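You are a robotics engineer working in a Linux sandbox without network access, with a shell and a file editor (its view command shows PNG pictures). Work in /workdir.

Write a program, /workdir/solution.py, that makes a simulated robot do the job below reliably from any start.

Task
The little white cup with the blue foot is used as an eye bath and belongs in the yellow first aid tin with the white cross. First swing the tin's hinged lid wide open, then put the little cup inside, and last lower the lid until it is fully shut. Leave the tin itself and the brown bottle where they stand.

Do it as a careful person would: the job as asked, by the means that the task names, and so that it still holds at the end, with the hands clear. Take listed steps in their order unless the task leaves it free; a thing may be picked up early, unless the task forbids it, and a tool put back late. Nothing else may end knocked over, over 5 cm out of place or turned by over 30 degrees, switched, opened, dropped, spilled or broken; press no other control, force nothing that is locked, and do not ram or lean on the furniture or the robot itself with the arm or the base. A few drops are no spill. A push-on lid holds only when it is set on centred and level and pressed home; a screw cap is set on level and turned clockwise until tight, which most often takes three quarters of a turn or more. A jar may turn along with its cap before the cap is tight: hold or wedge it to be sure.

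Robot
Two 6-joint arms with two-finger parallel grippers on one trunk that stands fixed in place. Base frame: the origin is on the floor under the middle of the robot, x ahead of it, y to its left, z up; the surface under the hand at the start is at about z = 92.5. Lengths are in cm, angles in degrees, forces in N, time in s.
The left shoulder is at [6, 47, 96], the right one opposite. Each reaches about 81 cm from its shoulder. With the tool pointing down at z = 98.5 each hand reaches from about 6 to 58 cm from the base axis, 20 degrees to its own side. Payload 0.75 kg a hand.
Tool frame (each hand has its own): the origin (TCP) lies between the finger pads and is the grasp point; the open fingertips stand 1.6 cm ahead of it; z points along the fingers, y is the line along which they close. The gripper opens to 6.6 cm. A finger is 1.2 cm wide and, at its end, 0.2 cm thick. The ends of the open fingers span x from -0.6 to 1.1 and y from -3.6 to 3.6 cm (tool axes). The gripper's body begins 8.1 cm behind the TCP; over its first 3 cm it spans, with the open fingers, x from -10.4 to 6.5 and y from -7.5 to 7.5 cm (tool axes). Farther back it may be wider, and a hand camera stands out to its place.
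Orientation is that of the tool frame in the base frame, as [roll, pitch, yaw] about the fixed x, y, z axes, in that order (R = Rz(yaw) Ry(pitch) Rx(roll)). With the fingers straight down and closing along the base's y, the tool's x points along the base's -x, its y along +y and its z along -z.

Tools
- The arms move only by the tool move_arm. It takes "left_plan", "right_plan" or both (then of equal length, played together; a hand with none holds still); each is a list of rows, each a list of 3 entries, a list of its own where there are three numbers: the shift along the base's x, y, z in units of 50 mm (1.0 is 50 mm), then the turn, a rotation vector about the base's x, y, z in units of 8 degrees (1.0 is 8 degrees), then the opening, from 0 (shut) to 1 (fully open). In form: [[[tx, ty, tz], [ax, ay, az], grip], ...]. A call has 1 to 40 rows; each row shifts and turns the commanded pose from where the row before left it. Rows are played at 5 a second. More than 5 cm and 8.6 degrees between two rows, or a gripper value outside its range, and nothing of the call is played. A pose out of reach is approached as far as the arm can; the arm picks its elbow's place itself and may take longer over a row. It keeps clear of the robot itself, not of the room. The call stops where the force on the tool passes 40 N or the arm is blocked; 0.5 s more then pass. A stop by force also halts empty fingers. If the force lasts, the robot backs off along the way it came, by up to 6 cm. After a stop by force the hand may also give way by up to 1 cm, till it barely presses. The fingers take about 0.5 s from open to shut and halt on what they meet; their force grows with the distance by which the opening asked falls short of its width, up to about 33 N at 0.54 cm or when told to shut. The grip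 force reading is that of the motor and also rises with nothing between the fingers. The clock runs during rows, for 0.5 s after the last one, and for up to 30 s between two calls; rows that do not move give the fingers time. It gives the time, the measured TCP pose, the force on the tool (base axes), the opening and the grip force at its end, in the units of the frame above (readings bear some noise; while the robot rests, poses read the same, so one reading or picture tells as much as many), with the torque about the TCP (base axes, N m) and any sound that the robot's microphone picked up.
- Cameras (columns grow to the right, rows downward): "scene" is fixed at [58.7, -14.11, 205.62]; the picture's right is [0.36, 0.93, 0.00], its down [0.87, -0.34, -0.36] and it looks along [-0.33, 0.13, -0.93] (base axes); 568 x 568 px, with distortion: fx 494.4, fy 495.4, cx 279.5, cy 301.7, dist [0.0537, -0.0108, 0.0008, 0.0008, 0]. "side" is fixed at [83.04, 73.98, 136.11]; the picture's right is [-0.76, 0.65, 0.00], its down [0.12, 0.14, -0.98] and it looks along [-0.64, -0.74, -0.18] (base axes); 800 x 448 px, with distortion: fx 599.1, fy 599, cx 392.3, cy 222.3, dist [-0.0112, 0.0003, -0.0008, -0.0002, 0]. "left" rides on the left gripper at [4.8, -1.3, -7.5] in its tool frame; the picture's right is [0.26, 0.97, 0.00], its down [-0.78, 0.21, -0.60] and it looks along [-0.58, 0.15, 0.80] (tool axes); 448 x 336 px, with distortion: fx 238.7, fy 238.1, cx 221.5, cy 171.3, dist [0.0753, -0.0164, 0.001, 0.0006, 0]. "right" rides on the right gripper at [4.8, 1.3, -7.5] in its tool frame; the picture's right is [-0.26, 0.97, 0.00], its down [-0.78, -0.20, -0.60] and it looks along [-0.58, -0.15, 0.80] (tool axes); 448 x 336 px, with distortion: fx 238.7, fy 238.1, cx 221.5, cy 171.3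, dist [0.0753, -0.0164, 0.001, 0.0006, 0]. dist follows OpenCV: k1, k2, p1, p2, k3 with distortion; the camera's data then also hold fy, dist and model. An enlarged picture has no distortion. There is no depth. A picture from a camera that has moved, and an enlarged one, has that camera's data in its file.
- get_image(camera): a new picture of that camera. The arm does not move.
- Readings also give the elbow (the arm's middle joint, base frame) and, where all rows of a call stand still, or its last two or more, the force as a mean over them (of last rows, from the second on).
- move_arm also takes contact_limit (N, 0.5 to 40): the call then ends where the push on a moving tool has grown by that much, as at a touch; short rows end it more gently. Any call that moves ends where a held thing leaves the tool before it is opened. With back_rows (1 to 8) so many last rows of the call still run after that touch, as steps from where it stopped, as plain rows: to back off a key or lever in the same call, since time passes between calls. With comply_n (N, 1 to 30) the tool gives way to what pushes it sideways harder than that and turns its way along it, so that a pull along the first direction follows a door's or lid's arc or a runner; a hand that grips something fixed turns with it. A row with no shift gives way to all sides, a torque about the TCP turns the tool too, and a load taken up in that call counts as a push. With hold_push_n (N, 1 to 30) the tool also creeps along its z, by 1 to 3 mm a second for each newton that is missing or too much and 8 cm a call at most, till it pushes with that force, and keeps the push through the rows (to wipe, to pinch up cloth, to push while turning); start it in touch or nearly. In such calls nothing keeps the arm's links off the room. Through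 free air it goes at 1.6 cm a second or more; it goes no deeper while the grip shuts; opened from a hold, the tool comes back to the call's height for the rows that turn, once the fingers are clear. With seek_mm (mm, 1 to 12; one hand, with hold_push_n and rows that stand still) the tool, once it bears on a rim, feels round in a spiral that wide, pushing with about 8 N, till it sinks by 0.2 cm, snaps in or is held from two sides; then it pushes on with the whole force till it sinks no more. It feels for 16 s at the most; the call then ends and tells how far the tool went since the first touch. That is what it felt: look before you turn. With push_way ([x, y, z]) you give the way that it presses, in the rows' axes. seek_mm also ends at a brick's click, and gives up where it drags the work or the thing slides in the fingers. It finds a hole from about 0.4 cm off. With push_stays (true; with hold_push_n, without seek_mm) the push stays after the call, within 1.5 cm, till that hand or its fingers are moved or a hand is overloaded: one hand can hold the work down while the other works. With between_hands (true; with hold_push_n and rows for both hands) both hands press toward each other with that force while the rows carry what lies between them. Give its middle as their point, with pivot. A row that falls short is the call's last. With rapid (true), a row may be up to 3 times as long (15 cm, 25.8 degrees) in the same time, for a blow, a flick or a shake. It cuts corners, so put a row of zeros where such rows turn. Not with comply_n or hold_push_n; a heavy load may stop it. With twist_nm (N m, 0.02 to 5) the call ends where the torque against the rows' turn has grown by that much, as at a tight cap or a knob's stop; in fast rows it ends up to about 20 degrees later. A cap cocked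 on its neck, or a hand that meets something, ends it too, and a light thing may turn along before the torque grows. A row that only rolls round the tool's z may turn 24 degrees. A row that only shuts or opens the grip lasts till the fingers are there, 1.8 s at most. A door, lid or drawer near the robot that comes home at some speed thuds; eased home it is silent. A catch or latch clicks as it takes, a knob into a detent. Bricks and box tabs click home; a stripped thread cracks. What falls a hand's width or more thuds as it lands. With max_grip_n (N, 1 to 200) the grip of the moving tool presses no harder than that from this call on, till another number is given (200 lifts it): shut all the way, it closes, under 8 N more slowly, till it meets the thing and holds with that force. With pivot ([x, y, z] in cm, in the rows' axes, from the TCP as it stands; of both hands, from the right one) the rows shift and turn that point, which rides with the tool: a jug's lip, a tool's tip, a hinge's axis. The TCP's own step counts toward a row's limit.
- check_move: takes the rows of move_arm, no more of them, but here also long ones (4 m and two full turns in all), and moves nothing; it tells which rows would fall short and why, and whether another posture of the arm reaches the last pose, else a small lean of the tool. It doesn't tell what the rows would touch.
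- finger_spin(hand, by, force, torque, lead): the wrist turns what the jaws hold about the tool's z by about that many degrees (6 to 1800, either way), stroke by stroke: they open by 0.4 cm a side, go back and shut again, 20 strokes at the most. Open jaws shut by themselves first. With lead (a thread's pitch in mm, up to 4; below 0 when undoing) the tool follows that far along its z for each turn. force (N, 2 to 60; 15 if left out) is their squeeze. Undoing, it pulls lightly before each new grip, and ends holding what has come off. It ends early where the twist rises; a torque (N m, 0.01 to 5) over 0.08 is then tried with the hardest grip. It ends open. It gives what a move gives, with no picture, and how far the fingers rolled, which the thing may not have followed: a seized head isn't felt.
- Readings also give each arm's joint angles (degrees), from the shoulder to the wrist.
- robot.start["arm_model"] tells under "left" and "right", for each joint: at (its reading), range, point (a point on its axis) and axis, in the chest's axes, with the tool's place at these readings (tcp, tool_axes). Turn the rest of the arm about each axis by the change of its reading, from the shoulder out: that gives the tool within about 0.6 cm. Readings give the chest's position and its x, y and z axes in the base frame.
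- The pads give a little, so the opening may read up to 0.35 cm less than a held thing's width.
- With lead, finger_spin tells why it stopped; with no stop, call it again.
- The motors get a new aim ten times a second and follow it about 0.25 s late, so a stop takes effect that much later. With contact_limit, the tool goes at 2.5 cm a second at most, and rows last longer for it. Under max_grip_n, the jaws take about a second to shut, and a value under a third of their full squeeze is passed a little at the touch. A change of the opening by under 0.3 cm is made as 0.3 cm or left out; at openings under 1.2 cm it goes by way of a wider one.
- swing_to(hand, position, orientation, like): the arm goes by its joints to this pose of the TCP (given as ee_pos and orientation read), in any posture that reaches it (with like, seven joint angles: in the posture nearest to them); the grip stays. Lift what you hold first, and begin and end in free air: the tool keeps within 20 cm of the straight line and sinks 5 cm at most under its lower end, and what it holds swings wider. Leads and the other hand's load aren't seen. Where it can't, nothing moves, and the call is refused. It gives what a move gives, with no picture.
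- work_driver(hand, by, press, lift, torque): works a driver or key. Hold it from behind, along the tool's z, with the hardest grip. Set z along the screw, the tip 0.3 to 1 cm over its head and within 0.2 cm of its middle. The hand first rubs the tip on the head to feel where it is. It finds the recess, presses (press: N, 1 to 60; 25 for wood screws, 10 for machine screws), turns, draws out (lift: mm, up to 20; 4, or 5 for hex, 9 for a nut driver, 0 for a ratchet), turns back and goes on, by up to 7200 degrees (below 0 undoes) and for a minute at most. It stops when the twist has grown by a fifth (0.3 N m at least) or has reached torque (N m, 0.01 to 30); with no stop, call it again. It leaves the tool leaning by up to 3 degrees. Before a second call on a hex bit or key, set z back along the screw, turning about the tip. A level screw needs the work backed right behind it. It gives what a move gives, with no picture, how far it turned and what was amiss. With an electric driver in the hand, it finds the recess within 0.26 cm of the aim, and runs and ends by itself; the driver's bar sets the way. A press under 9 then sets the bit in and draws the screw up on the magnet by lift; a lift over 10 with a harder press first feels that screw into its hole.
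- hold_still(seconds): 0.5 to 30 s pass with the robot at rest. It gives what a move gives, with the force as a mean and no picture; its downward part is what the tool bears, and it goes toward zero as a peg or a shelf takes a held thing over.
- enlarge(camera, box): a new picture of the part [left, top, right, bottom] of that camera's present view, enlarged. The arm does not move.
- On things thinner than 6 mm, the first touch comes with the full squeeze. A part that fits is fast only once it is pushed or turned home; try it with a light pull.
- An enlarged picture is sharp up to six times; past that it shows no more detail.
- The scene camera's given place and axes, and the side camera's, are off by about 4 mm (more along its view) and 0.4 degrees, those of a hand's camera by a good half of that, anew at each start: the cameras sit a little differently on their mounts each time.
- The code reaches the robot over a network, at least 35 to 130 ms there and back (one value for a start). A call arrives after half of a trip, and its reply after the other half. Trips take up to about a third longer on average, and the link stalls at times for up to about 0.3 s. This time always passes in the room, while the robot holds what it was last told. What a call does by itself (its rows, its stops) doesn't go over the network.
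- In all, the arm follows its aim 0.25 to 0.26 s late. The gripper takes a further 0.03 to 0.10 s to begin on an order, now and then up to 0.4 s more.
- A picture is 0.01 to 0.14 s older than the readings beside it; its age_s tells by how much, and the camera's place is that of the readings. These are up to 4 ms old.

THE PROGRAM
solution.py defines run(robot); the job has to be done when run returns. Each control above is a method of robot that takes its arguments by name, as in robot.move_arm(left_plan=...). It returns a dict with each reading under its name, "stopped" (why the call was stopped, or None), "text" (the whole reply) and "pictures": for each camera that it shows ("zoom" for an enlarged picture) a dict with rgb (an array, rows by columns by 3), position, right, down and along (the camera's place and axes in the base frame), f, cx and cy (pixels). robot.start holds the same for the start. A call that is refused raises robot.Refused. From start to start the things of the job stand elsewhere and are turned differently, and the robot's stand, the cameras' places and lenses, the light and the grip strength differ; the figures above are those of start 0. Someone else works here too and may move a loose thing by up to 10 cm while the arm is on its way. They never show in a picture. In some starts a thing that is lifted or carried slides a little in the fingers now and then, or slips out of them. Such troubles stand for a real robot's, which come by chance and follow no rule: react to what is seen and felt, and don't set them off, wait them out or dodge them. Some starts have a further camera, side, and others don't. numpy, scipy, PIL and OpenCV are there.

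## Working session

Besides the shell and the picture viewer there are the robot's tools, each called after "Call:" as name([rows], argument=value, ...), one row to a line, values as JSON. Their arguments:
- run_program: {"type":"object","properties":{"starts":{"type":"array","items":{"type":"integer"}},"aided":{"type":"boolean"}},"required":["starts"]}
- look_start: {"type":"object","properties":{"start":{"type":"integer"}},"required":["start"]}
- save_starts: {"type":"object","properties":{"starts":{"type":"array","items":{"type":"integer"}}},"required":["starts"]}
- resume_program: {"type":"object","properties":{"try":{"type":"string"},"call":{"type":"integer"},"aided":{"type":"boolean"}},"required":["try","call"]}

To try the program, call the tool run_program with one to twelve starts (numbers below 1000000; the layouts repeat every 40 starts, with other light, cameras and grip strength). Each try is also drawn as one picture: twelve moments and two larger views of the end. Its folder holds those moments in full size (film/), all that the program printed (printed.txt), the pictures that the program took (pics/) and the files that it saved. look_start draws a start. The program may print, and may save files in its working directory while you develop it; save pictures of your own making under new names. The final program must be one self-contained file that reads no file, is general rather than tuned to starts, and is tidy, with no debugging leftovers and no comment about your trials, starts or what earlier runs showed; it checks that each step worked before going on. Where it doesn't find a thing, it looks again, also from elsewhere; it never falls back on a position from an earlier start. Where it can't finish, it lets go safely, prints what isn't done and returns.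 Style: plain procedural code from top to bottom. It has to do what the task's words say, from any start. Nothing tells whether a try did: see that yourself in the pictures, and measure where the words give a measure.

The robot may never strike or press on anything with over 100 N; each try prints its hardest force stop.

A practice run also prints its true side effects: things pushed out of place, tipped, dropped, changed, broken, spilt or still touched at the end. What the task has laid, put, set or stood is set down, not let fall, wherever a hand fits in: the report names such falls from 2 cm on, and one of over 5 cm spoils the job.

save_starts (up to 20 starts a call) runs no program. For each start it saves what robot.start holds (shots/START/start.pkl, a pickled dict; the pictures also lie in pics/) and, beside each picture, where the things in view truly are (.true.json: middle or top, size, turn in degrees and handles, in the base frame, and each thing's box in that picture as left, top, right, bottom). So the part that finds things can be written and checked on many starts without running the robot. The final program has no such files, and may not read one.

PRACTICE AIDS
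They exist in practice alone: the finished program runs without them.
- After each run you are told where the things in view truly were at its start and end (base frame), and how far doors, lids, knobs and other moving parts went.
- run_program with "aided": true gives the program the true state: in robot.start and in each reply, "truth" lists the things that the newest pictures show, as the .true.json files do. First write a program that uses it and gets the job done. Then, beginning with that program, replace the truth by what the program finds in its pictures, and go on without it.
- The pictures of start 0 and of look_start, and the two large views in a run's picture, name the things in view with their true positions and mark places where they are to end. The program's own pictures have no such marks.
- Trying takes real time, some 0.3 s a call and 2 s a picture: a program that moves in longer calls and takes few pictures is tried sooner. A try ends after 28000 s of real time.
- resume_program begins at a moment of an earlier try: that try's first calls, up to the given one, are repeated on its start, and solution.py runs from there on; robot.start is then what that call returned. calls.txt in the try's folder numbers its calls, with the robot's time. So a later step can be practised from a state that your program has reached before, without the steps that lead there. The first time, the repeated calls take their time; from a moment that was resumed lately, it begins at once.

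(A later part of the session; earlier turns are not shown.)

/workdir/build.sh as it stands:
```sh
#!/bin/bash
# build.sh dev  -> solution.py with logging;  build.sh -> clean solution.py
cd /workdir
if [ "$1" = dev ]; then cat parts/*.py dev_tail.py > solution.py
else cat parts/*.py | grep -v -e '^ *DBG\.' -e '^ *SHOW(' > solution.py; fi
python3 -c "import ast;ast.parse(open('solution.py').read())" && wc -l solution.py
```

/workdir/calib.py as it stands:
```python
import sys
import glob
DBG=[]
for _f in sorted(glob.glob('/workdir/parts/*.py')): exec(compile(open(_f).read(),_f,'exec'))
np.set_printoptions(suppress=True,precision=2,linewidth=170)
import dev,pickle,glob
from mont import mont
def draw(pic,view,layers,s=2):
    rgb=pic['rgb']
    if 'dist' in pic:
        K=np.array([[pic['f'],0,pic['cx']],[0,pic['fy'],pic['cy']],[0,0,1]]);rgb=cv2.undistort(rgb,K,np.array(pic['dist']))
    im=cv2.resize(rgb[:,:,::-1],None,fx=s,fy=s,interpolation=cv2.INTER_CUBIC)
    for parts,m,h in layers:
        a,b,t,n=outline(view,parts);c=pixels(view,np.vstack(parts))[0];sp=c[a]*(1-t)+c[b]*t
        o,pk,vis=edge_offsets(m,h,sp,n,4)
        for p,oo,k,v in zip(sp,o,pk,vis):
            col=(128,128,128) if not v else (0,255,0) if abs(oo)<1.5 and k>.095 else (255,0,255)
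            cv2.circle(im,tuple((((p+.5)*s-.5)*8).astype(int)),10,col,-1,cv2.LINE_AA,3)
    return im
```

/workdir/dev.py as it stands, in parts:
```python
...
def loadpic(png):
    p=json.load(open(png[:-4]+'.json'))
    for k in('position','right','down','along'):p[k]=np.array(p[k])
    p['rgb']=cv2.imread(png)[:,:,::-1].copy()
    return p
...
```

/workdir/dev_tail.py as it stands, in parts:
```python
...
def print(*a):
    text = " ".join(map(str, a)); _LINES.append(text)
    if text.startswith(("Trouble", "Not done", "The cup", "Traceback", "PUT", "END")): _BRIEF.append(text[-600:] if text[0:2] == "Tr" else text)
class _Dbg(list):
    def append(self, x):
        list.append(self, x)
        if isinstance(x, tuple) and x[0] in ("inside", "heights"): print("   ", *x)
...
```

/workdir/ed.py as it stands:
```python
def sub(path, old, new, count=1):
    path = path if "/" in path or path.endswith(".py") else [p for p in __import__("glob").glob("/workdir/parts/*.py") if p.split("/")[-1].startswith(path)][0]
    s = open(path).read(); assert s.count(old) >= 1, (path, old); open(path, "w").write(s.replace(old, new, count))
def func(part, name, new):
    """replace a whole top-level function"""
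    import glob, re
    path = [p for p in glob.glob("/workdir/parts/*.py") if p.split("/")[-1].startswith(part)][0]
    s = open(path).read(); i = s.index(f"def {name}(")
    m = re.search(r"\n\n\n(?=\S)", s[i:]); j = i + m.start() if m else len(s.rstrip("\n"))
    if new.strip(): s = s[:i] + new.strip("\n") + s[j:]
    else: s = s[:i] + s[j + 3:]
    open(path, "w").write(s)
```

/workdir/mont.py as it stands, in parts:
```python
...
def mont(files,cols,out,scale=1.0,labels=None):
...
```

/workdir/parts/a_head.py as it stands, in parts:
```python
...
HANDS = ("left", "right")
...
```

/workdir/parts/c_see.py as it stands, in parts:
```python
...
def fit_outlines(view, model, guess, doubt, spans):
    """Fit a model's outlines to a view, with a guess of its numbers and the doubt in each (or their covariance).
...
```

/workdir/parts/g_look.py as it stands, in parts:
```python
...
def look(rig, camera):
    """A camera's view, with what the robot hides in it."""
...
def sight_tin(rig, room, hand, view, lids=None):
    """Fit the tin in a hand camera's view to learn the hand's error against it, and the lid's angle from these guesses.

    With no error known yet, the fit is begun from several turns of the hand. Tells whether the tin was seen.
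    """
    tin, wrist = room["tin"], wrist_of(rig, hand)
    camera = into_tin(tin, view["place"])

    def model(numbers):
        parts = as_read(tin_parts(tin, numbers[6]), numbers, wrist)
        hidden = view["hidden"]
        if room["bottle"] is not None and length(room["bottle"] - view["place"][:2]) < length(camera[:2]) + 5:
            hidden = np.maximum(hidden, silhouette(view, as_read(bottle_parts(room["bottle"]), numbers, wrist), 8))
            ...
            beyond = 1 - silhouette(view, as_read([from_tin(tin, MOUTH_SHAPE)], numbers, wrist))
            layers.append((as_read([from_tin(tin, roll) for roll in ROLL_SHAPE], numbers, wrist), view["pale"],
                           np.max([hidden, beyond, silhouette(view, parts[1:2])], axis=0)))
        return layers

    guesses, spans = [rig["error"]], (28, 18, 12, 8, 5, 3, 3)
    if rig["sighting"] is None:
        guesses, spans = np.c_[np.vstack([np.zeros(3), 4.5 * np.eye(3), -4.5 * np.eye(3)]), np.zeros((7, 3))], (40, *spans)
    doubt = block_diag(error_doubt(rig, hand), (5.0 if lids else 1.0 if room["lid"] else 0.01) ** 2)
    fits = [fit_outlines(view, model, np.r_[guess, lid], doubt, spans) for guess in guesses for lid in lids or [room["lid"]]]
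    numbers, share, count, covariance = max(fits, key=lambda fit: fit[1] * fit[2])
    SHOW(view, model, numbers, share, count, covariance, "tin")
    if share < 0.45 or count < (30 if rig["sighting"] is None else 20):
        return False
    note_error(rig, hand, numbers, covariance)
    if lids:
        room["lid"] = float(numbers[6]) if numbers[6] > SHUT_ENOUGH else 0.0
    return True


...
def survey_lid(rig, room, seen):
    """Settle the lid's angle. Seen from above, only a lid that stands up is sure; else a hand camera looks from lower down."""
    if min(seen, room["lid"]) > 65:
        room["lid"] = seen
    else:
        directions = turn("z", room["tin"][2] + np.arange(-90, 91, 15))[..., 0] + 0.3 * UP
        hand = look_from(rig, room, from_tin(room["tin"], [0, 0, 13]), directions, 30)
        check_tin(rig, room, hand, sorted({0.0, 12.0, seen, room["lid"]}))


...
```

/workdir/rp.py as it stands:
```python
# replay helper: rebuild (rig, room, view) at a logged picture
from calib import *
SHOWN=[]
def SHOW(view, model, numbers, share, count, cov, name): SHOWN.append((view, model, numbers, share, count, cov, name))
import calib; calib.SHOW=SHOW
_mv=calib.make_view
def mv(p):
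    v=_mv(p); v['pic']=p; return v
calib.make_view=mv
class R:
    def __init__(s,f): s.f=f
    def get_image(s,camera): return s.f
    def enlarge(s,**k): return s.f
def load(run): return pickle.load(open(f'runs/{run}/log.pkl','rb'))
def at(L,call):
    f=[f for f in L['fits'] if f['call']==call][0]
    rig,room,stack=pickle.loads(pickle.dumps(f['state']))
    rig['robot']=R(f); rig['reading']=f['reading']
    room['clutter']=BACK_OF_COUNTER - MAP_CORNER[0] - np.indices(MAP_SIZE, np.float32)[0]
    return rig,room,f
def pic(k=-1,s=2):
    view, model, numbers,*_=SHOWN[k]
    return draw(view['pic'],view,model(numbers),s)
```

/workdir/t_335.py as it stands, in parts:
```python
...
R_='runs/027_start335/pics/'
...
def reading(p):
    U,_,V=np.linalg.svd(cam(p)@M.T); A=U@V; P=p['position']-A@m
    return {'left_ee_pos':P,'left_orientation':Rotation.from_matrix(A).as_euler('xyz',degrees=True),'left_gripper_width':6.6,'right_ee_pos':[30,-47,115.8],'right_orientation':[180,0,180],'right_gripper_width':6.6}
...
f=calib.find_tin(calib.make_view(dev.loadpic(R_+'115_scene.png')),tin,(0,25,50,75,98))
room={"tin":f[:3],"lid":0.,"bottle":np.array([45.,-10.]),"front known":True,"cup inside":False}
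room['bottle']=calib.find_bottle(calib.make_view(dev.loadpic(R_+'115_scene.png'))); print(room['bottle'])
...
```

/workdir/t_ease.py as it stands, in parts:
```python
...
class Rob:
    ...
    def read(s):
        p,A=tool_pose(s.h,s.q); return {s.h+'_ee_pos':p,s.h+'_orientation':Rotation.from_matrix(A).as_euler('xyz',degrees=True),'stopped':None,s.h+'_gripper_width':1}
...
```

```bash
cd /workdir && export OMP_NUM_THREADS=1 && cat > t_hop.py <<'EOF'
# first sightings of the tin: does restarting the best fit from shifted places find a better one?
from rp import *
import os
from multiprocessing import Pool
_fo=calib.fit_outlines; CALLS=[]
def fo(*a):
    o=_fo(*a); CALLS.append((a,o)); return o
calib.fit_outlines=fo
def one(run):
    L=load(run); out=[]
    for f in L['fits']:
        if not f['state'] or list(f['pictures'])[0] not in HANDS: continue
        rig,room,f=at(L,f['call']); st=f['state'][2]
        if rig['sighting'] is not None or room['tin'] is None or 'pick_cup' in st: continue
        h=list(f['pictures'])[0]; v=calib.look(rig,h); CALLS.clear()
        lids=sorted({0.,12.,room['lid']}) if st==['survey'] and room['lid touched'] and room['lid']<65 else None
        calib.sight_tin(rig,room,h,v,lids)
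        a,b=max(CALLS,key=lambda c:c[1][1]*c[1][2])
        hops=[_fo(a[0],a[1],np.r_[b[0][:3],b[0][3:6]+d,a[2][6]],a[3],a[4][1:]) for d in 1.5*np.vstack([np.eye(3),-np.eye(3)])]
        c=max(hops,key=lambda o:o[1]*o[2])
        out.append((f['call'],st,b[1],b[1]*b[2],c[1],c[1]*c[2],b[0],c[0]))
    return run,out
if __name__=='__main__':
    runs=sorted(r for r in os.listdir('runs') if r[:3] in sys.argv[1].split(',') and os.path.exists(f'runs/{r}/log.pkl'))
    with Pool(2) as P: res=P.map(one,runs,1)
    S=[]
    for run,out in res:
        for o in out:
            S.append(o[2])
            if o[5]>1.12*o[3] or o[2]<0.6: print(run,o[0],o[1],'share %.2f merit %.0f -> %.2f %.0f'%o[2:6],o[6],o[7])
    print(len(S),np.percentile(S,[5,10,25,50,75]))
EOF
time python3 t_hop.py 022,023
```

```text
022_start129 5 ['survey'] share 0.80 merit 82 -> 0.87 97 [ 3.07  2.03 -2.48 -0.38  1.33 -0.03 -0.  ] [ 4.37  2.97 -3.23 -1.25  1.76 -0.96 -0.  ]
022_start133 153 ['set_cup_down'] share 0.80 merit 13 -> 0.89 15 [-0.57  0.59  0.24  0.02  0.01  0.01 96.91] [-0.8   0.86  1.39 -1.39  0.05 -0.03 96.9 ]
022_start133 222 ['survey'] share 0.52 merit 64 -> 0.52 65 [ 0.24  1.46  2.06 -0.57  0.75  0.24 98.13] [ 1.84  0.64  2.32 -0.06  1.7  -0.29 98.34]
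022_start133 232 ['survey'] share 0.69 merit 16 -> 0.79 21 [ 1.95  1.94  4.83  0.26 -0.23  0.05 98.27] [ 1.61  2.06  5.13  0.26 -0.2   1.54 98.27]
022_start133 241 ['survey'] share 0.00 merit 0 -> 0.00 0 [ 0.    0.    0.    0.    0.    0.   98.27] [ 0.    0.    0.    1.5   0.    0.   98.27]
022_start133 248 ['survey'] share 0.00 merit 0 -> 0.00 0 [ 0.    0.    0.    0.    0.    0.   98.27] [ 0.    0.    0.    1.5   0.    0.   98.27]
022_start133 255 ['shut_lid'] share 0.93 merit 107 -> 1.00 124 [-2.13  0.5  -0.55 -0.88 -0.24 -0.09 98.55] [-2.54  0.86 -0.45 -1.2  -0.47 -0.35 98.75]
022_start146 112 ['set_cup_down'] share 0.00 merit 0 -> 0.00 0 [ 0.    0.    0.    0.    0.    0.   97.47] [ 0.    0.    0.    1.5   0.    0.   97.47]
022_start146 115 ['set_cup_down'] share 0.00 merit 0 -> 0.00 0 [ 0.    0.    0.    0.    0.    0.   97.47] [ 0.    0.    0.    1.5   0.    0.   97.47]
022_start146 192 ['set_cup_down'] share 0.89 merit 100 -> 0.95 114 [ 1.74  2.22 -2.21 -0.47  0.66  0.17 97.48] [ 2.43  3.11 -1.97 -0.98  1.16 -0.17 97.68]
022_start151 195 ['set_cup_down'] share 0.00 merit 0 -> 0.00 0 [ 0.    0.    0.    0.    0.    0.   97.55] [ 0.    0.    0.    1.5   0.    0.   97.55]
022_start151 198 ['set_cup_down'] share 0.00 merit 0 -> 0.00 0 [ 0.    0.    0.    0.    0.    0.   97.55] [ 0.    0.    0.    1.5   0.    0.   97.55]
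022_start158 197 ['survey'] share 0.00 merit 0 -> 0.00 0 [ 0.    0.    0.    0.    0.    0.   98.61] [ 0.    0.    0.    1.5   0.    0.   98.61]
022_start158 310 ['survey'] share 0.71 merit 85 -> 0.75 95 [ 1.28  1.98 -0.57 -0.31  0.4   0.17 -0.42] [ 1.29  2.61 -0.96 -0.46  0.27 -0.1  -0.74]
022_start159 4 ['survey'] share 0.91 merit 36 -> 1.00 45 [-3.   -1.97  2.09 -0.34  0.44  0.05  0.  ] [-3.47 -1.44  3.29 -1.5   0.14 -0.   -0.  ]
022_start159 283 ['survey'] share 0.56 merit 87 -> 0.54 84 [ 0.02 -0.86 -1.05 -0.39  0.79 -0.34 98.2 ] [ 0.92 -1.31 -0.96 -0.11  1.33 -0.63 98.47]
022_start159 293 ['survey'] share 0.50 merit 4 -> 0.63 8 [-0.33 -0.49 -0.11 -0.06  0.03 -0.01 98.34] [-0.86 -0.75 -0.46 -0.08  0.09  1.47 98.34]
022_start159 302 ['survey'] share 0.00 merit 0 -> 0.00 0 [ 0.    0.    0.    0.    0.    0.   98.34] [ 0.    0.    0.    1.5   0.    0.   98.34]
022_start159 309 ['survey'] share 0.00 merit 0 -> 0.00 0 [ 0.    0.    0.    0.    0.    0.   98.34] [ 0.    0.    0.    1.5   0.    0.   98.34]
023_start263 248 ['survey'] share 0.58 merit 59 -> 0.57 55 [-2.69  0.91  0.75  0.61 -0.1  -0.25 -1.09] [-3.33  1.72  1.3   0.51 -0.27  0.04 -0.9 ]
023_start266 113 ['set_cup_down'] share 0.00 merit 0 -> 0.00 0 [ 0.    0.    0.    0.    0.    0.   96.38] [ 0.    0.    0.    1.5   0.    0.   96.38]
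023_start266 253 ['shut_lid'] share 0.89 merit 91 -> 0.89 120 [ 0.61 -2.58 -2.46  0.34 -0.29 -0.54 96.36] [ 2.34 -3.58 -1.93  1.3   0.87 -0.5  96.53]
023_start266 308 ['survey'] share 0.59 merit 62 -> 0.60 64 [ 3.59  0.15 -2.36 -0.81 -1.82  0.09 -1.  ] [ 3.77  0.92 -2.5  -1.22 -1.79 -0.33  0.25]
023_start273 12 ['open_lid'] share 0.89 merit 43 -> 0.94 48 [-2.43  3.58  1.55  0.13  0.93  0.52  0.  ] [-3.06  1.8  -0.05  1.18  0.98  0.13 -0.  ]
023_start276 160 ['shut_lid'] share 0.83 merit 84 -> 0.91 99 [-4.78  0.94 -2.11 -0.   -0.78  0.07 97.1 ] [-6.32  1.39 -1.14 -0.81 -2.01 -0.47 97.03]
023_start279 353 ['survey'] share 0.58 merit 68 -> 0.58 68 [ 1.28 -0.85 -2.39  0.13 -0.53 -0.65 10.51] [ 1.47 -0.66 -2.63 -0.03 -0.55 -0.82 11.19]
023_start279 401 ['survey'] share 0.57 merit 66 -> 0.57 67 [ 1.15 -0.78 -2.37  0.14 -0.59 -0.61 11.16] [ 1.23 -0.66 -2.67 -0.02 -0.7  -0.72 11.9 ]
160 [0.   0.59 0.8  0.9  0.98]
real	1m36.593s
user	2m43.769s
sys	0m13.712s
```

```bash
cd /workdir && export OMP_NUM_THREADS=1 && cat > t_335c.py <<'EOF'
exec(open('t_335.py').read().split("ims=[]")[0])
_fo=calib.fit_outlines; CALLS=[]
def fo(*a):
    o=_fo(*a); CALLS.append((a,o)); return o
calib.fit_outlines=fo
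ims=[]
for n,lids in (('119',[0.,6.,12.]),('125',None),('128',None),('143',None)):
    p=dev.loadpic(R_+n+'_left.png'); rig={'robot':R({'pictures':{'left':p}}),'reading':reading(p),'mount errors':{'left':me},'held':None,'error':np.zeros(6),'sighting':None}
    CALLS.clear(); room['lid']=0. if lids else 3.
    v=calib.look(rig,'left'); ok=calib.sight_tin(rig,room,'left',v,lids); print(n,ok,SHOWN[-1][2:5],room['lid'])
    a,b=max(CALLS,key=lambda c:c[1][1]*c[1][2])
    hops=[_fo(a[0],a[1],np.r_[b[0][:3],b[0][3:6]+d,l],a[3],a[4][1:]) for d in 1.5*np.vstack([np.eye(3),-np.eye(3)]) for l in lids or [3.]]
    c=max(hops,key=lambda o:o[1]*o[2]); print('   hop',c[0],'share %.2f merit %.0f'%(c[1],c[1]*c[2]))
    ims.append(draw(p,v,a[1](c[0])))
mont(ims,2,'m.png')
EOF
time python3 t_335c.py
```

```text
mount [0. 0. 0.]
001 [52.06 25.14 89.91  0.  ]
065 [52.   24.76 90.93  0.  ]
115 [52.02 24.51 91.74  1.4 ]
133 [52.01 24.51 91.79  0.86]
[51.45 -5.59]
119 True (array([ 2.39, -2.22, -2.05, -0.35,  1.64, -0.09,  0.74]), np.float64(0.5238095238095238), np.int64(110)) 0.0
   hop [ 2.82 -2.24 -0.38 -0.22  2.78 -0.03  0.7 ] share 0.63 merit 84
125 False (array([ 0.4 ,  0.72, -5.78,  0.14,  0.4 , -0.12,  2.81]), np.float64(0.296875), np.int64(57)) 3.0
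   hop [ 2.58  0.37 -5.34 -0.41  2.41  0.8   2.7 ] share 0.62 merit 80
128 False (array([ 2.64,  1.36, -4.31,  0.24,  1.63,  0.29,  2.97]), np.float64(0.40331491712707185), np.int64(73)) 3.0
   hop [ 2.37  3.06 -3.59 -0.4   2.42  0.42  2.94] share 0.61 merit 70
143 False (array([-0.47,  1.77, -4.1 , -0.3 ,  0.03,  0.05,  2.97]), np.float64(0.4321608040201005), np.int64(86)) 3.0
   hop [ 0.54  1.18 -5.84 -0.13  2.79  1.13  3.28] share 0.89 merit 165
real	0m14.800s
user	0m14.607s
sys	0m0.305s
```

View /workdir/m.png

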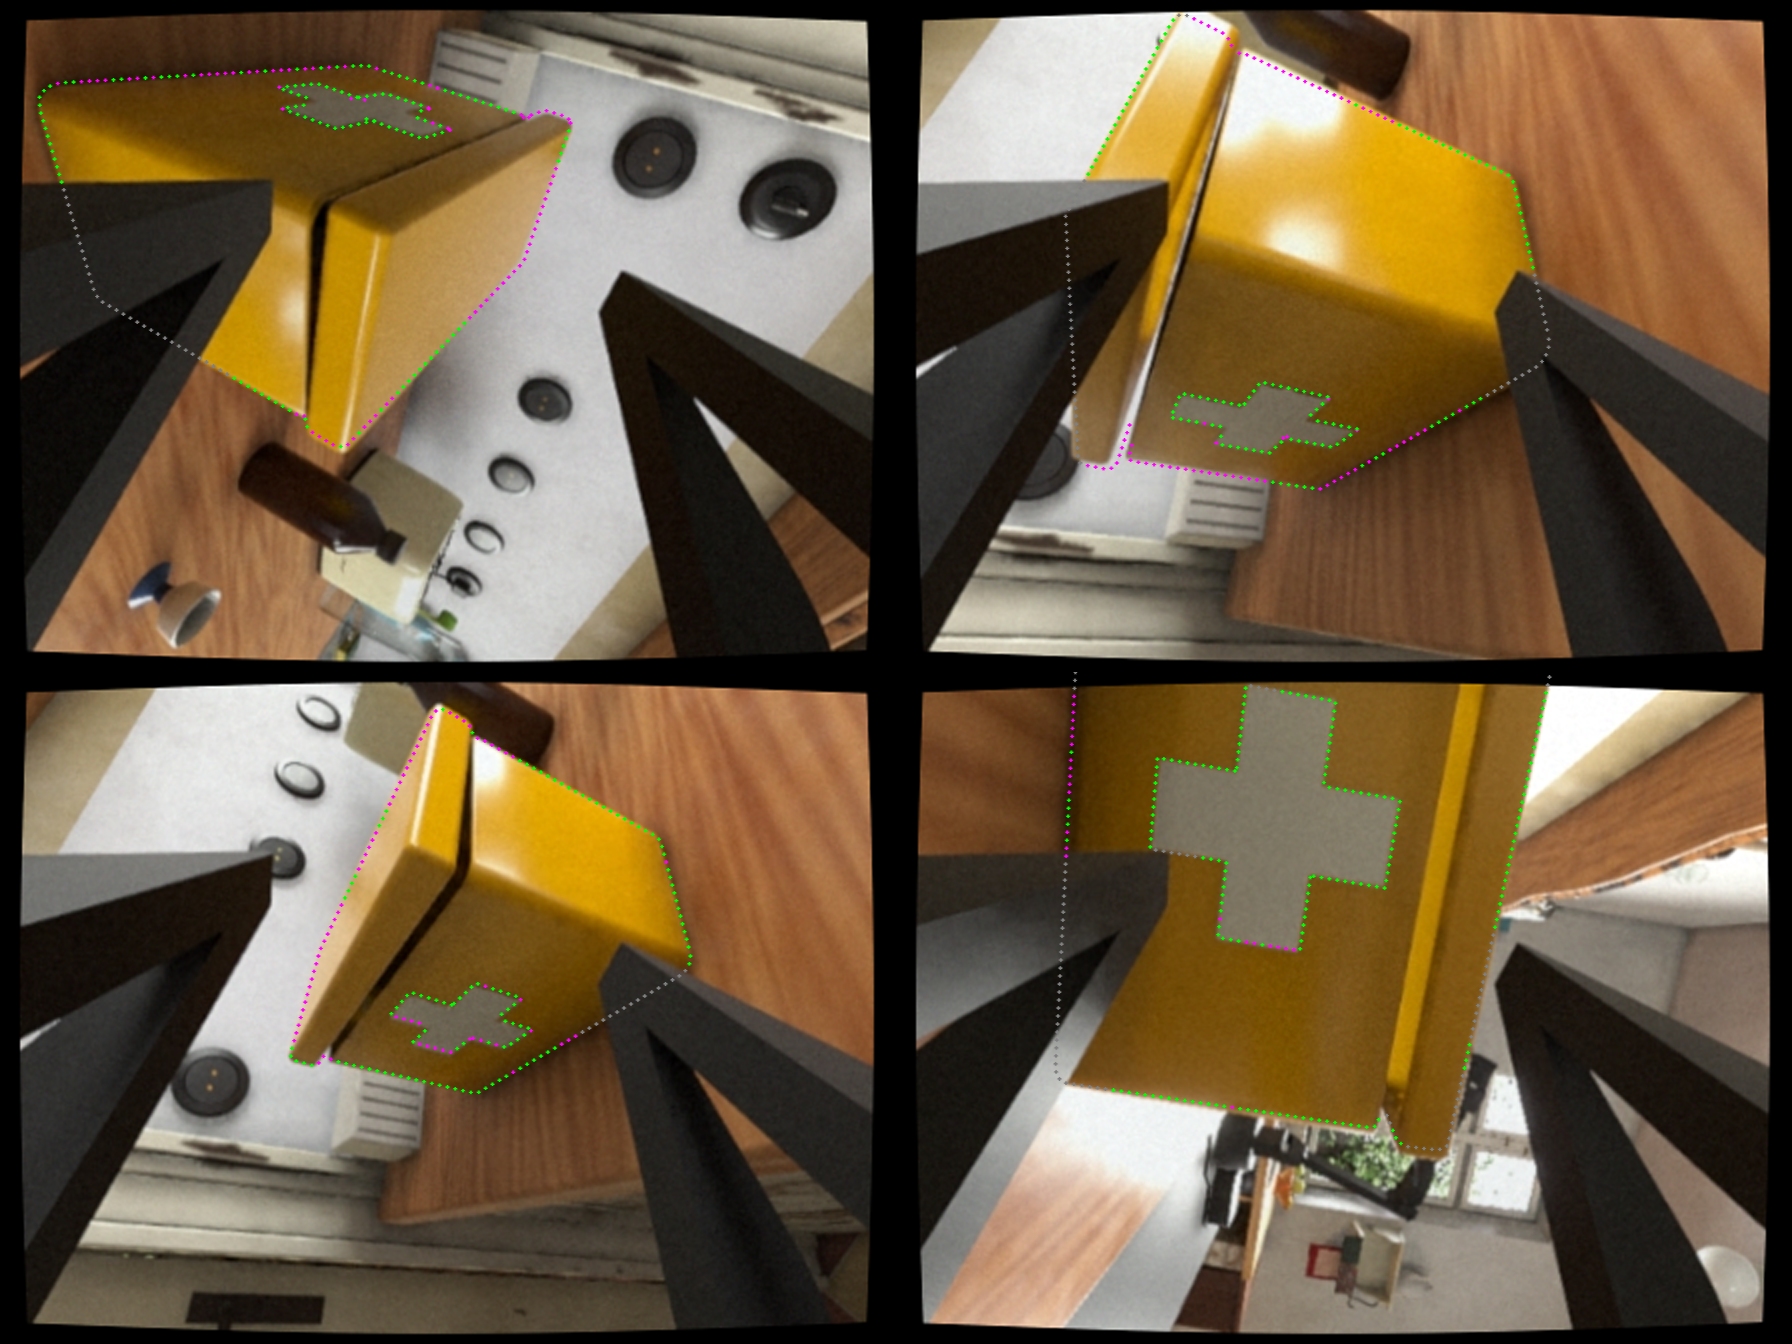

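```bash
cd /workdir && export OMP_NUM_THREADS=1 && python3 - <<'EOF'
from ed import *
sub("g", '''    With no error known yet, the fit is begun from several turns of the hand. Tells whether the tin was seen.
''', '''    With no error known yet, the fit is begun from several turns of the hand, and a poor one again from places around it.
    Tells whether the tin was seen.
''')
sub("g", '''(5.0 if lids else 1.0 if room["lid"] else 0.01) ** 2)''', '''(5.0 if lids else 1.0 if room["lid touched"] else 0.01) ** 2)''')
sub("g", '''    numbers, share, count, covariance = max(fits, key=lambda fit: fit[1] * fit[2])
    SHOW(view, model, numbers, share, count, covariance, "tin")
''', '''    numbers, share, count, covariance = max(fits, key=lambda fit: fit[1] * fit[2])
    if rig["sighting"] is None and share < 0.65:
        shifts = 1.5 * np.eye(7)[3:6]
        fits += [fit_outlines(view, model, numbers + shift, doubt, spans[1:]) for shift in (*shifts, *-shifts)]
        numbers, share, count, covariance = max(fits, key=lambda fit: fit[1] * fit[2])
    SHOW(view, model, numbers, share, count, covariance, "tin")
''')
sub("g", '''sorted({0.0, 12.0, seen, room["lid"]})''', '''sorted({0.0, 6.0, 12.0, seen, room["lid"]})''')
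EOF
sed -i 's/"front known":True,/"front known":True,"lid touched":True,/' t_335.py
python3 t_335.py | tail -4
cat > t_lid2.py <<'EOF'
from rp import *
from multiprocessing import Pool
def one(run):
    L=load(run); out=[]
    for f in L['fits']:
        if f['state'] and f['state'][2]==['survey'] and f['state'][1]['lid touched'] and f['state'][1]['lid']<65 and list(f['pictures'])[0] in HANDS and f['state'][1]['cup inside']:
            rig,room,_=at(L,f['call']); h=list(f['pictures'])[0]
            true=[t['now'] for t in f.get('truth') or [] if 'tin lid' in t['name']]
            was=room['lid']; ok=calib.sight_tin(rig,room,h,calib.look(rig,h),sorted({0.0,6.0,12.0,room['lid']}))
            out.append(f"{run} {f['call']} true {true} was {was} -> {room['lid']:.1f} ok {ok} fit {SHOWN[-1][2][6]:.1f} share {SHOWN[-1][3]:.2f}")
    return out
if __name__=='__main__':
    with Pool(2) as P:
        for o in P.imap(one,sorted(r[5:] for p in sys.argv[1].split(',') for r in glob.glob(f'runs/{p}*'))): print('\n'.join(o))
EOF
time python3 t_lid2.py 020,022,023
```

```text
119 True (array([ 2.84, -2.26, -0.41, -0.21,  2.76, -0.03,  0.81]), np.float64(0.6150234741784038), np.int64(131)) 0.0
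125 True (array([ 0.15,  1.05, -5.35, -0.62,  2.11,  1.93,  0.27]), np.float64(0.5257731958762887), np.int64(102)) 0.0
128 True (array([ 1.06,  3.33, -3.21, -0.34,  2.45,  1.07,  0.13]), np.float64(0.5873015873015873), np.int64(111)) 0.0
143 False (array([-0.21,  1.94, -3.55,  0.3 ,  0.95,  0.24, -0.06]), np.float64(0.42857142857142855), np.int64(87)) 0.0
020_start123 209 true [-0.0] was 0.0 -> 0.0 ok True fit -0.8 share 0.98
020_start124 238 true [-0.0] was 0.0 -> 0.0 ok True fit -1.7 share 0.87
020_start125 224 true [-0.0] was 0.0 -> 2.3 ok True fit 2.3 share 0.68

020_start130 220 true [-0.0] was 0.0 -> 0.0 ok True fit -0.2 share 0.91
020_start132 240 true [-0.0] was 0.0 -> 0.0 ok True fit -0.5 share 0.93

020_start135 225 true [-0.0] was 0.0 -> 0.0 ok True fit 0.4 share 0.90
020_start136 228 true [-0.0] was 0.0 -> 0.0 ok True fit 0.3 share 0.87
020_start137 231 true [-0.0] was 0.0 -> 0.0 ok True fit -0.6 share 0.90
020_start138 334 true [-0.0] was 0.0 -> 0.0 ok True fit -1.9 share 0.89
020_start140 308 true [-0.0] was 0.0 -> 0.0 ok True fit -1.2 share 0.96
022_start129 218 true [-0.0] was 0.0 -> 0.0 ok True fit 1.2 share 0.94
022_start133 312 true [-0.0] was 0.0 -> 0.0 ok True fit 0.2 share 0.83
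022_start142 219 true [-0.0] was 0.0 -> 0.0 ok True fit -1.0 share 0.94
022_start146 294 true [-0.0] was 0.0 -> 0.0 ok True fit -1.4 share 0.96
022_start147 235 true [-0.0] was 0.0 -> 0.0 ok True fit 0.9 share 0.96
022_start148 221 true [-0.0] was 0.0 -> 5.8 ok True fit 5.8 share 0.84
022_start148 265 true [-0.0] was 0.0 -> 10.9 ok True fit 10.9 share 0.86
022_start148 312 true [-0.0] was 0.0 -> 6.5 ok True fit 6.5 share 0.87
022_start151 364 true [-0.0] was 0.0 -> 5.5 ok True fit 5.5 share 0.72
022_start152 220 true [-0.0] was 0.0 -> 0.0 ok True fit -0.2 share 0.89
022_start154 249 true [-0.0] was 0.0 -> 0.0 ok True fit -0.7 share 0.96
022_start158 268 true [-0.0] was 0.0 -> 3.9 ok True fit 3.9 share 0.69
022_start158 310 true [-0.0] was 0.0 -> 0.0 ok True fit -0.4 share 0.71
022_start159 366 true [-0.0] was 0.0 -> 0.0 ok True fit 0.1 share 0.78
022_start51 215 true [-0.0] was 0.0 -> 0.0 ok True fit -1.3 share 0.89
023_start240 222 true [-0.0] was 0.0 -> 0.0 ok True fit -0.3 share 0.93
023_start248 292 true [-0.0] was 0.0 -> 0.0 ok True fit 1.7 share 0.86
023_start251 222 true [-0.0] was 0.0 -> 0.0 ok True fit -0.9 share 0.81
023_start253 224 true [-0.0] was 0.0 -> 0.0 ok True fit -1.6 share 0.68
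023_start258 229 true [-0.0] was 0.0 -> 0.0 ok True fit -2.1 share 0.92
023_start263 248 true [-0.0] was 0.0 -> 0.0 ok True fit -1.1 share 0.58
023_start266 308 true [-0.0] was 0.0 -> 0.0 ok True fit -1.9 share 0.61
023_start273 244 true [-0.0] was 0.0 -> 0.0 ok True fit -0.9 share 0.85
023_start274 234 true [-0.0] was 0.0 -> 0.0 ok True fit -1.3 share 0.80
023_start276 215 true [-0.0] was 0.0 -> 0.0 ok True fit -0.7 share 0.94
023_start278 223 true [-0.0] was 0.0 -> 0.0 ok True fit 0.4 share 0.93
023_start279 309 true [-0.0] was 0.0 -> 7.1 ok True fit 7.1 share 0.62
023_start279 353 true [-0.0] was 0.0 -> 6.9 ok True fit 6.9 share 0.58
023_start279 401 true [-0.0] was 0.0 -> 11.2 ok True fit 11.2 share 0.57
023_start279 450 true [-0.0] was 0.0 -> 0.0 ok True fit -0.8 share 0.70
real	0m33.873s
user	0m57.328s
sys	0m4.219s
```

```bash
cd /workdir && export OMP_NUM_THREADS=1 && python3 - <<'EOF'
from ed import *
sub("g", '''    With no error known yet, the fit is begun from several turns of the hand, and a poor one again from places around it.
    Tells whether the tin was seen.
''','''    With no error known yet, the fit is begun from several turns of the hand. Tells whether the tin was seen.
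''')
sub("g", '''(5.0 if lids else 1.0 if room["lid touched"] else 0.01) ** 2)''', '''(5.0 if lids else 1.0 if room["lid"] else 0.01) ** 2)''')
sub("g", '''    if rig["sighting"] is None and share < 0.65:
        shifts = 1.5 * np.eye(7)[3:6]
        fits += [fit_outlines(view, model, numbers + shift, doubt, spans[1:]) for shift in (*shifts, *-shifts)]
        numbers, share, count, covariance = max(fits, key=lambda fit: fit[1] * fit[2])
''', '')
sub("g", '''sorted({0.0, 6.0, 12.0, seen, room["lid"]})''', '''sorted({0.0, 12.0, seen, room["lid"]})''')
EOF
./build.sh && diff solution.py old/cand3.py && echo same
```

```text
1613 solution.py
same
```

Call:
run_program(starts=[376,375,347,348,349,351,352,353,354,355,356,357])

```text
start 376: the program ran to its end; ended at 363 s after 231 calls; force stops 2, the hardest at 40 N; side effects: none; picture: runs/031_start376/film.png
truly, at the start (base frame, cm): first aid tin lid middle [34.4, 17.1, 107.8], turned to -0.0 degrees (shut 0.0, open 100.0); egg cup middle [32.1, -13.7, 95.1], turned -4.0 degrees; first aid tin middle [34.3, 17.2, 99.5], turned 68.0 degrees; medicine bottle middle [48.9, -20.0, 101.0], turned -90.0 degrees; toaster lever middle [71.0, -38.9, 104.7], slid to -0.0 (shut 0.0, open 7.2); glass carafe middle [70.0, -60.0, 106.0], turned -90.0 degrees
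truly, at the end (base frame, cm): first aid tin lid middle [34.0, 17.3, 107.8], turned to -0.0 degrees (shut 0.0, open 100.0); egg cup middle [31.3, 10.9, 102.5], turned 100.0 degrees; first aid tin middle [33.8, 17.4, 99.5], turned 67.0 degrees; bandage roll middle [36.6, 23.8, 96.4]; bandage roll middle [33.8, 17.4, 96.4]; medicine bottle middle [48.9, -20.0, 101.0], turned -90.0 degrees; toaster lever middle [71.0, -38.9, 104.7], slid to -0.0 (shut 0.0, open 7.2); glass carafe middle [70.0, -60.0, 106.0], turned -90.0 degrees
truly, parts that move: first aid tin lid turns from 0 (shut) to 100 (open) degrees: -0 at the start, -0 to 98.3 on the way, -0 at the end; toaster lever slides from 0 (shut) to 72 (open) mm: -0 at the start, -0 to -0 on the way, -0 at the end; dishwasher start button slides from 0 (shut) to 2 (open) mm: -0 at the start, -0 to -0 on the way, -0 at the end; dishwasher power button slides from 0 (shut) to 2 (open) mm: -0 at the start, -0 to -0 on the way, -0 at the end; dishwasher program dial turns from 0 (shut) to 240 (open) degrees: 0 at the start, 0 to 0 on the way, 0 at the end
The cup is in the tin and the lid is shut.

start 375: the program ran to its end; ended at 297 s after 231 calls; force stops 0; side effects: none; picture: runs/031_start375/film.png
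truly, at the start (base frame, cm): first aid tin lid middle [52.9, 26.5, 107.8], turned to -0.0 degrees (shut 0.0, open 100.0); egg cup middle [39.6, -7.5, 95.1], turned -106.0 degrees; first aid tin middle [52.9, 26.3, 99.5], turned 179.0 degrees; toaster lever middle [71.0, -38.9, 104.7], slid to -0.0 (shut 0.0, open 7.2); glass carafe middle [70.0, -60.0, 106.0], turned -90.0 degrees
truly, at the end (base frame, cm): first aid tin lid middle [52.8, 26.2, 107.8], turned to -0.0 degrees (shut 0.0, open 100.0); egg cup middle [52.8, 25.8, 102.5], turned -121.0 degrees; first aid tin middle [52.8, 26.0, 99.5], turned 180.0 degrees; bandage roll middle [45.8, 26.0, 96.4]; bandage roll middle [52.8, 26.0, 96.4]; bandage roll middle [59.8, 26.0, 96.4]; toaster lever middle [71.0, -38.9, 104.7], slid to -0.0 (shut 0.0, open 7.2); glass carafe middle [70.0, -60.0, 106.0], turned -90.0 degrees
truly, parts that move: first aid tin lid turns from 0 (shut) to 100 (open) degrees: -0 at the start, -0 to 97.9 on the way, -0 at the end; toaster lever slides from 0 (shut) to 72 (open) mm: -0 at the start, -0 to -0 on the way, -0 at the end
The cup is in the tin and the lid is shut.

start 347: the program ran to its end; ended at 280 s after 201 calls; force stops 0; side effects: none; picture: runs/031_start347/film.png
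truly, at the start (base frame, cm): first aid tin lid middle [38.9, 6.9, 107.8], turned to -0.0 degrees (shut 0.0, open 100.0); egg cup middle [47.6, -19.5, 95.1], turned -108.0 degrees; first aid tin middle [39.0, 7.0, 99.5], turned -66.0 degrees; medicine bottle middle [52.0, -28.3, 101.0], turned -90.0 degrees; toaster lever middle [71.0, -38.9, 104.7], slid to -0.0 (shut 0.0, open 7.2); glass carafe middle [70.0, -60.0, 106.0], turned -90.0 degrees
truly, at the end (base frame, cm): first aid tin lid middle [38.9, 7.0, 107.8], turned to -0.0 degrees (shut 0.0, open 100.0); egg cup middle [39.2, 6.9, 102.5], turned -7.0 degrees; first aid tin middle [39.1, 7.0, 99.5], turned -66.0 degrees; medicine bottle middle [52.0, -28.3, 101.0], turned -90.0 degrees; bandage roll middle [36.3, 13.5, 96.4]; toaster lever middle [71.0, -38.9, 104.7], slid to -0.0 (shut 0.0, open 7.2); glass carafe middle [70.0, -60.0, 106.0], turned -90.0 degrees
truly, parts that move: first aid tin lid turns from 0 (shut) to 100 (open) degrees: -0 at the start, -0 to 99.3 on the way, -0 at the end; toaster lever slides from 0 (shut) to 72 (open) mm: -0 at the start, -0 to -0 on the way, -0 at the end; dishwasher program dial turns from 0 (shut) to 240 (open) degrees: 0 at the start, 0 to 0 on the way, 0 at the end; kitchen light switch turns from 0 (shut) to 90 (open) degrees: 0 at the start, 0 to 0 on the way, 0 at the end
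The cup is in the tin and the lid is shut.

start 348: the program ran to its end; ended at 340 s after 220 calls; force stops 0; side effects: none; picture: runs/031_start348/film.png
truly, at the start (base frame, cm): first aid tin lid middle [35.8, 8.9, 107.8], turned to -0.0 degrees (shut 0.0, open 100.0); egg cup middle [48.0, -14.8, 95.1], turned -113.0 degrees; first aid tin middle [35.9, 8.9, 99.5], turned -94.0 degrees
truly, at the end (base frame, cm): first aid tin lid middle [36.0, 8.9, 107.8], turned to -0.0 degrees (shut 0.0, open 100.0); egg cup middle [36.6, 8.7, 102.5], turned -75.0 degrees; first aid tin middle [36.2, 8.9, 99.5], turned -94.0 degrees; bandage roll middle [36.6, 15.9, 96.4]; bandage roll middle [36.2, 8.9, 96.4]
truly, parts that move: first aid tin lid turns from 0 (shut) to 100 (open) degrees: -0 at the start, -0 to 99.1 on the way, -0 at the end; dishwasher program dial turns from 0 (shut) to 240 (open) degrees: 0 at the start, 0 to 0 on the way, 0 at the end; dishwasher start button slides from 0 (shut) to 2 (open) mm: -0 at the start, -0 to -0 on the way, -0 at the end; toaster lever slides from 0 (shut) to 72 (open) mm: -0 at the start, -0 to -0 on the way, -0 at the end
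Trouble: the cup isn't where it was seen
The cup is in the tin and the lid is shut.

start 349: the program ran to its end; ended at 442 s after 308 calls; force stops 0; side effects: none; picture: runs/031_start349/film.png
truly, at the start (base frame, cm): first aid tin lid middle [59.9, 8.6, 107.8], turned to -0.0 degrees (shut 0.0, open 100.0); egg cup middle [46.4, -14.3, 95.1], turned 51.0 degrees; first aid tin middle [60.0, 8.5, 99.5], turned -135.0 degrees
truly, at the end (base frame, cm): first aid tin lid middle [60.1, 8.4, 107.8], turned to -0.0 degrees (shut 0.0, open 100.0); egg cup middle [55.5, 3.2, 102.5], turned 85.0 degrees; first aid tin middle [60.2, 8.3, 99.5], turned -134.0 degrees
truly, parts that move: first aid tin lid turns from 0 (shut) to 100 (open) degrees: -0 at the start, -0 to 100 on the way, -0 at the end; dishwasher program dial turns from 0 (shut) to 240 (open) degrees: 0 at the start, 0 to 0 on the way, 0 at the end; kitchen light switch turns from 0 (shut) to 90 (open) degrees: 0 at the start, 0 to 0 on the way, 0 at the end; toaster lever slides from 0 (shut) to 72 (open) mm: -0 at the start, -0 to -0 on the way, -0 at the end
The cup is in the tin and the lid is shut.

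start 351: the program ran to its end; ended at 501 s after 311 calls; force stops 0; side effects: none; picture: runs/031_start351/film.png
truly, at the start (base frame, cm): first aid tin lid middle [53.0, 13.3, 107.8], turned to -0.0 degrees (shut 0.0, open 100.0); egg cup middle [49.2, -23.2, 95.1], turned -101.0 degrees; first aid tin middle [53.0, 13.4, 99.5], turned -10.0 degrees; toaster lever middle [71.0, -43.9, 104.7], slid to -0.0 (shut 0.0, open 7.2); toaster middle [71.0, -40.8, 101.5], turned 0.0 degrees
truly, at the end (base frame, cm): first aid tin lid middle [52.9, 13.5, 107.8], turned to -0.0 degrees (shut 0.0, open 100.0); egg cup middle [46.2, 14.9, 102.5], turned 41.0 degrees; first aid tin middle [53.0, 13.7, 99.5], turned -11.0 degrees; bandage roll middle [46.1, 15.0, 96.4]; toaster lever middle [71.0, -43.9, 104.7], slid to -0.0 (shut 0.0, open 7.2); toaster middle [71.0, -40.8, 101.5], turned 0.0 degrees; bandage roll middle [53.0, 13.7, 96.4]
truly, parts that move: first aid tin lid turns from 0 (shut) to 100 (open) degrees: -0 at the start, -0 to 98.6 on the way, -0 at the end; toaster lever slides from 0 (shut) to 72 (open) mm: -0 at the start, -0 to -0 on the way, -0 at the end; kitchen light switch turns from 0 (shut) to 90 (open) degrees: 0 at the start, 0 to 0 on the way, 0 at the end
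Trouble: the hand camera doesn't show the tin where it was seen
The cup is in the tin and the lid is shut.

start 352: the program ran to its end; ended at 302 s after 212 calls; force stops 0; side effects: none; picture: runs/031_start352/film.png
truly, at the start (base frame, cm): first aid tin lid middle [49.4, 4.0, 107.8], turned to -0.0 degrees (shut 0.0, open 100.0); egg cup middle [61.5, -19.8, 95.1], turned 82.0 degrees; first aid tin middle [49.5, 3.9, 99.5], turned -154.0 degrees; medicine bottle middle [62.0, -28.2, 101.0], turned -90.0 degrees
truly, at the end (base frame, cm): first aid tin lid middle [49.5, 3.9, 107.8], turned to -0.0 degrees (shut 0.0, open 100.0); egg cup middle [43.9, 1.0, 102.5], turned 100.0 degrees; first aid tin middle [49.6, 3.7, 99.5], turned -154.0 degrees; medicine bottle middle [62.0, -28.2, 101.0], turned -90.0 degrees
truly, parts that move: first aid tin lid turns from 0 (shut) to 100 (open) degrees: -0 at the start, -0 to 99.6 on the way, -0 at the end; dishwasher program dial turns from 0 (shut) to 240 (open) degrees: 0 at the start, 0 to 0 on the way, 0 at the end; dishwasher power button slides from 0 (shut) to 2 (open) mm: -0 at the start, -0 to -0 on the way, -0 at the end; toaster lever slides from 0 (shut) to 72 (open) mm: -0 at the start, -0 to -0 on the way, -0 at the end
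The cup is in the tin and the lid is shut.

start 353: the program ran to its end; ended at 328 s after 228 calls; force stops 0; side effects: none; picture: runs/031_start353/film.png
truly, at the start (base frame, cm): first aid tin lid middle [54.5, 2.0, 107.8], turned to -0.0 degrees (shut 0.0, open 100.0); egg cup middle [51.3, -30.8, 95.1], turned 140.0 degrees; first aid tin middle [54.4, 2.1, 99.5], turned 58.0 degrees; medicine bottle middle [63.0, -30.0, 101.0], turned -90.0 degrees
truly, at the end (base frame, cm): first aid tin lid middle [54.2, 2.1, 107.8], turned to -0.0 degrees (shut 0.0, open 100.0); egg cup middle [50.3, -3.6, 102.5], turned -129.0 degrees; first aid tin middle [54.1, 2.2, 99.5], turned 57.0 degrees; medicine bottle middle [63.0, -30.0, 101.0], turned -90.0 degrees
truly, parts that move: first aid tin lid turns from 0 (shut) to 100 (open) degrees: -0 at the start, -0 to 98.4 on the way, -0 at the end
The cup is in the tin and the lid is shut.

start 354: the program ran to its end; ended at 368 s after 227 calls; force stops 3, the hardest at 40 N; side effects: none; picture: runs/031_start354/film.png
truly, at the start (base frame, cm): first aid tin lid middle [50.3, 6.1, 107.8], turned to -0.0 degrees (shut 0.0, open 100.0); egg cup middle [44.8, -15.8, 95.1], turned 29.0 degrees; first aid tin middle [50.3, 6.2, 99.5], turned -2.0 degrees
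truly, at the end (base frame, cm): first aid tin lid middle [50.3, 6.2, 107.8], turned to -0.0 degrees (shut 0.0, open 100.0); egg cup middle [50.0, 6.4, 102.5], turned 153.0 degrees; first aid tin middle [50.3, 6.4, 99.5], turned -3.0 degrees
truly, parts that move: first aid tin lid turns from 0 (shut) to 100 (open) degrees: -0 at the start, -0 to 100 on the way, -0 at the end
Trouble: the cup isn't where it was seen
The cup is in the tin and the lid is shut.

start 355: the program ran to its end; ended at 455 s after 305 calls; force stops 0; side effects: none; picture: runs/031_start355/film.png
truly, at the start (base frame, cm): first aid tin lid middle [50.2, 3.8, 107.8], turned to -0.0 degrees (shut 0.0, open 100.0); egg cup middle [31.9, -23.5, 95.1], turned 8.0 degrees; first aid tin middle [50.1, 3.7, 99.5], turned 111.0 degrees; toaster lever middle [71.0, -43.9, 104.7], slid to -0.0 (shut 0.0, open 7.2); medicine bottle middle [52.0, -13.8, 101.0], turned -90.0 degrees; toaster middle [71.0, -40.8, 101.5], turned 0.0 degrees
truly, at the end (base frame, cm): first aid tin lid middle [50.2, 3.7, 107.8], turned to -0.0 degrees (shut 0.0, open 100.0); egg cup middle [47.9, 10.0, 102.5], turned 120.0 degrees; first aid tin middle [50.0, 3.7, 99.5], turned 111.0 degrees; toaster lever middle [71.0, -43.9, 104.7], slid to -0.0 (shut 0.0, open 7.2); medicine bottle middle [52.0, -13.8, 101.0], turned -90.0 degrees; toaster middle [71.0, -40.8, 101.5], turned 0.0 degrees
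truly, parts that move: first aid tin lid turns from 0 (shut) to 100 (open) degrees: -0 at the start, -0 to 98.2 on the way, -0 at the end; toaster lever slides from 0 (shut) to 72 (open) mm: -0 at the start, -0 to -0 on the way, -0 at the end
The cup is in the tin and the lid is shut.

start 356: the program ran to its end; ended at 323 s after 221 calls; force stops 0; side effects: none; picture: runs/031_start356/film.png
truly, at the start (base frame, cm): first aid tin lid middle [38.4, -8.4, 107.8], turned to -0.0 degrees (shut 0.0, open 100.0); egg cup middle [43.0, -33.0, 95.1], turned -90.0 degrees; first aid tin middle [38.5, -8.5, 99.5], turned -112.0 degrees; medicine bottle middle [57.0, -36.0, 101.0], turned -90.0 degrees
truly, at the end (base frame, cm): first aid tin lid middle [38.8, -8.6, 107.8], turned to -0.0 degrees (shut 0.0, open 100.0); egg cup middle [38.8, -8.2, 102.5], turned -149.0 degrees; first aid tin middle [38.9, -8.7, 99.5], turned -112.0 degrees; medicine bottle middle [57.0, -36.0, 101.0], turned -90.0 degrees; bandage roll middle [36.3, -15.2, 96.4]; bandage roll middle [38.9, -8.7, 96.4]
truly, parts that move: first aid tin lid turns from 0 (shut) to 100 (open) degrees: -0 at the start, -0 to 98.7 on the way, -0 at the end; dishwasher program dial turns from 0 (shut) to 240 (open) degrees: 0 at the start, 0 to 0 on the way, 0 at the end
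The cup is in the tin and the lid is shut.

start 357: the program ran to its end; ended at 331 s after 223 calls; force stops 0; side effects: none; picture: runs/031_start357/film.png
truly, at the start (base frame, cm): first aid tin lid middle [51.7, 10.2, 107.8], turned to -0.0 degrees (shut 0.0, open 100.0); egg cup middle [39.0, -11.9, 95.1], turned 44.0 degrees; first aid tin middle [51.7, 10.1, 99.5], turned 179.0 degrees; glass carafe middle [70.0, -55.0, 106.0], turned -90.0 degrees; toaster lever middle [71.0, -33.9, 104.7], slid to -0.0 (shut 0.0, open 7.2)
truly, at the end (base frame, cm): first aid tin lid middle [51.7, 10.0, 107.8], turned to -0.0 degrees (shut 0.0, open 100.0); egg cup middle [52.0, 9.4, 102.5], turned 27.0 degrees; first aid tin middle [51.7, 9.8, 99.5], turned 179.0 degrees; glass carafe middle [70.0, -55.0, 106.0], turned -90.0 degrees; toaster cancel button middle [68.0, -42.5, 96.1], slid to -0.0 (shut 0.0, open 0.2); toaster lever middle [71.0, -33.9, 104.7], slid to -0.0 (shut 0.0, open 7.2); bandage roll middle [44.7, 9.9, 96.4]
truly, parts that move: first aid tin lid turns from 0 (shut) to 100 (open) degrees: -0 at the start, -0 to 98.8 on the way, -0 at the end; toaster lever slides from 0 (shut) to 72 (open) mm: -0 at the start, -0 to -0 on the way, -0 at the end; kitchen light switch turns from 0 (shut) to 90 (open) degrees: 0 at the start, 0 to 0 on the way, 0 at the end; toaster cancel button slides from 0 (shut) to 2 (open) mm: -0 at the start, -0 to -0 on the way, -0 at the end
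The cup is in the tin and the lid is shut.
```

```bash
cd /workdir; for s in 376 354; do echo == $s; ls runs/031_start$s; grep -n -i -B2 -A2 "stop\|force" runs/031_start$s/calls.txt | cut -c1-260 | head -50; done
```

```text
== 376
calls.txt
film
film.png
pics
printed.txt
solution.py
== 354
calls.txt
film
film.png
pics
printed.txt
solution.py
```

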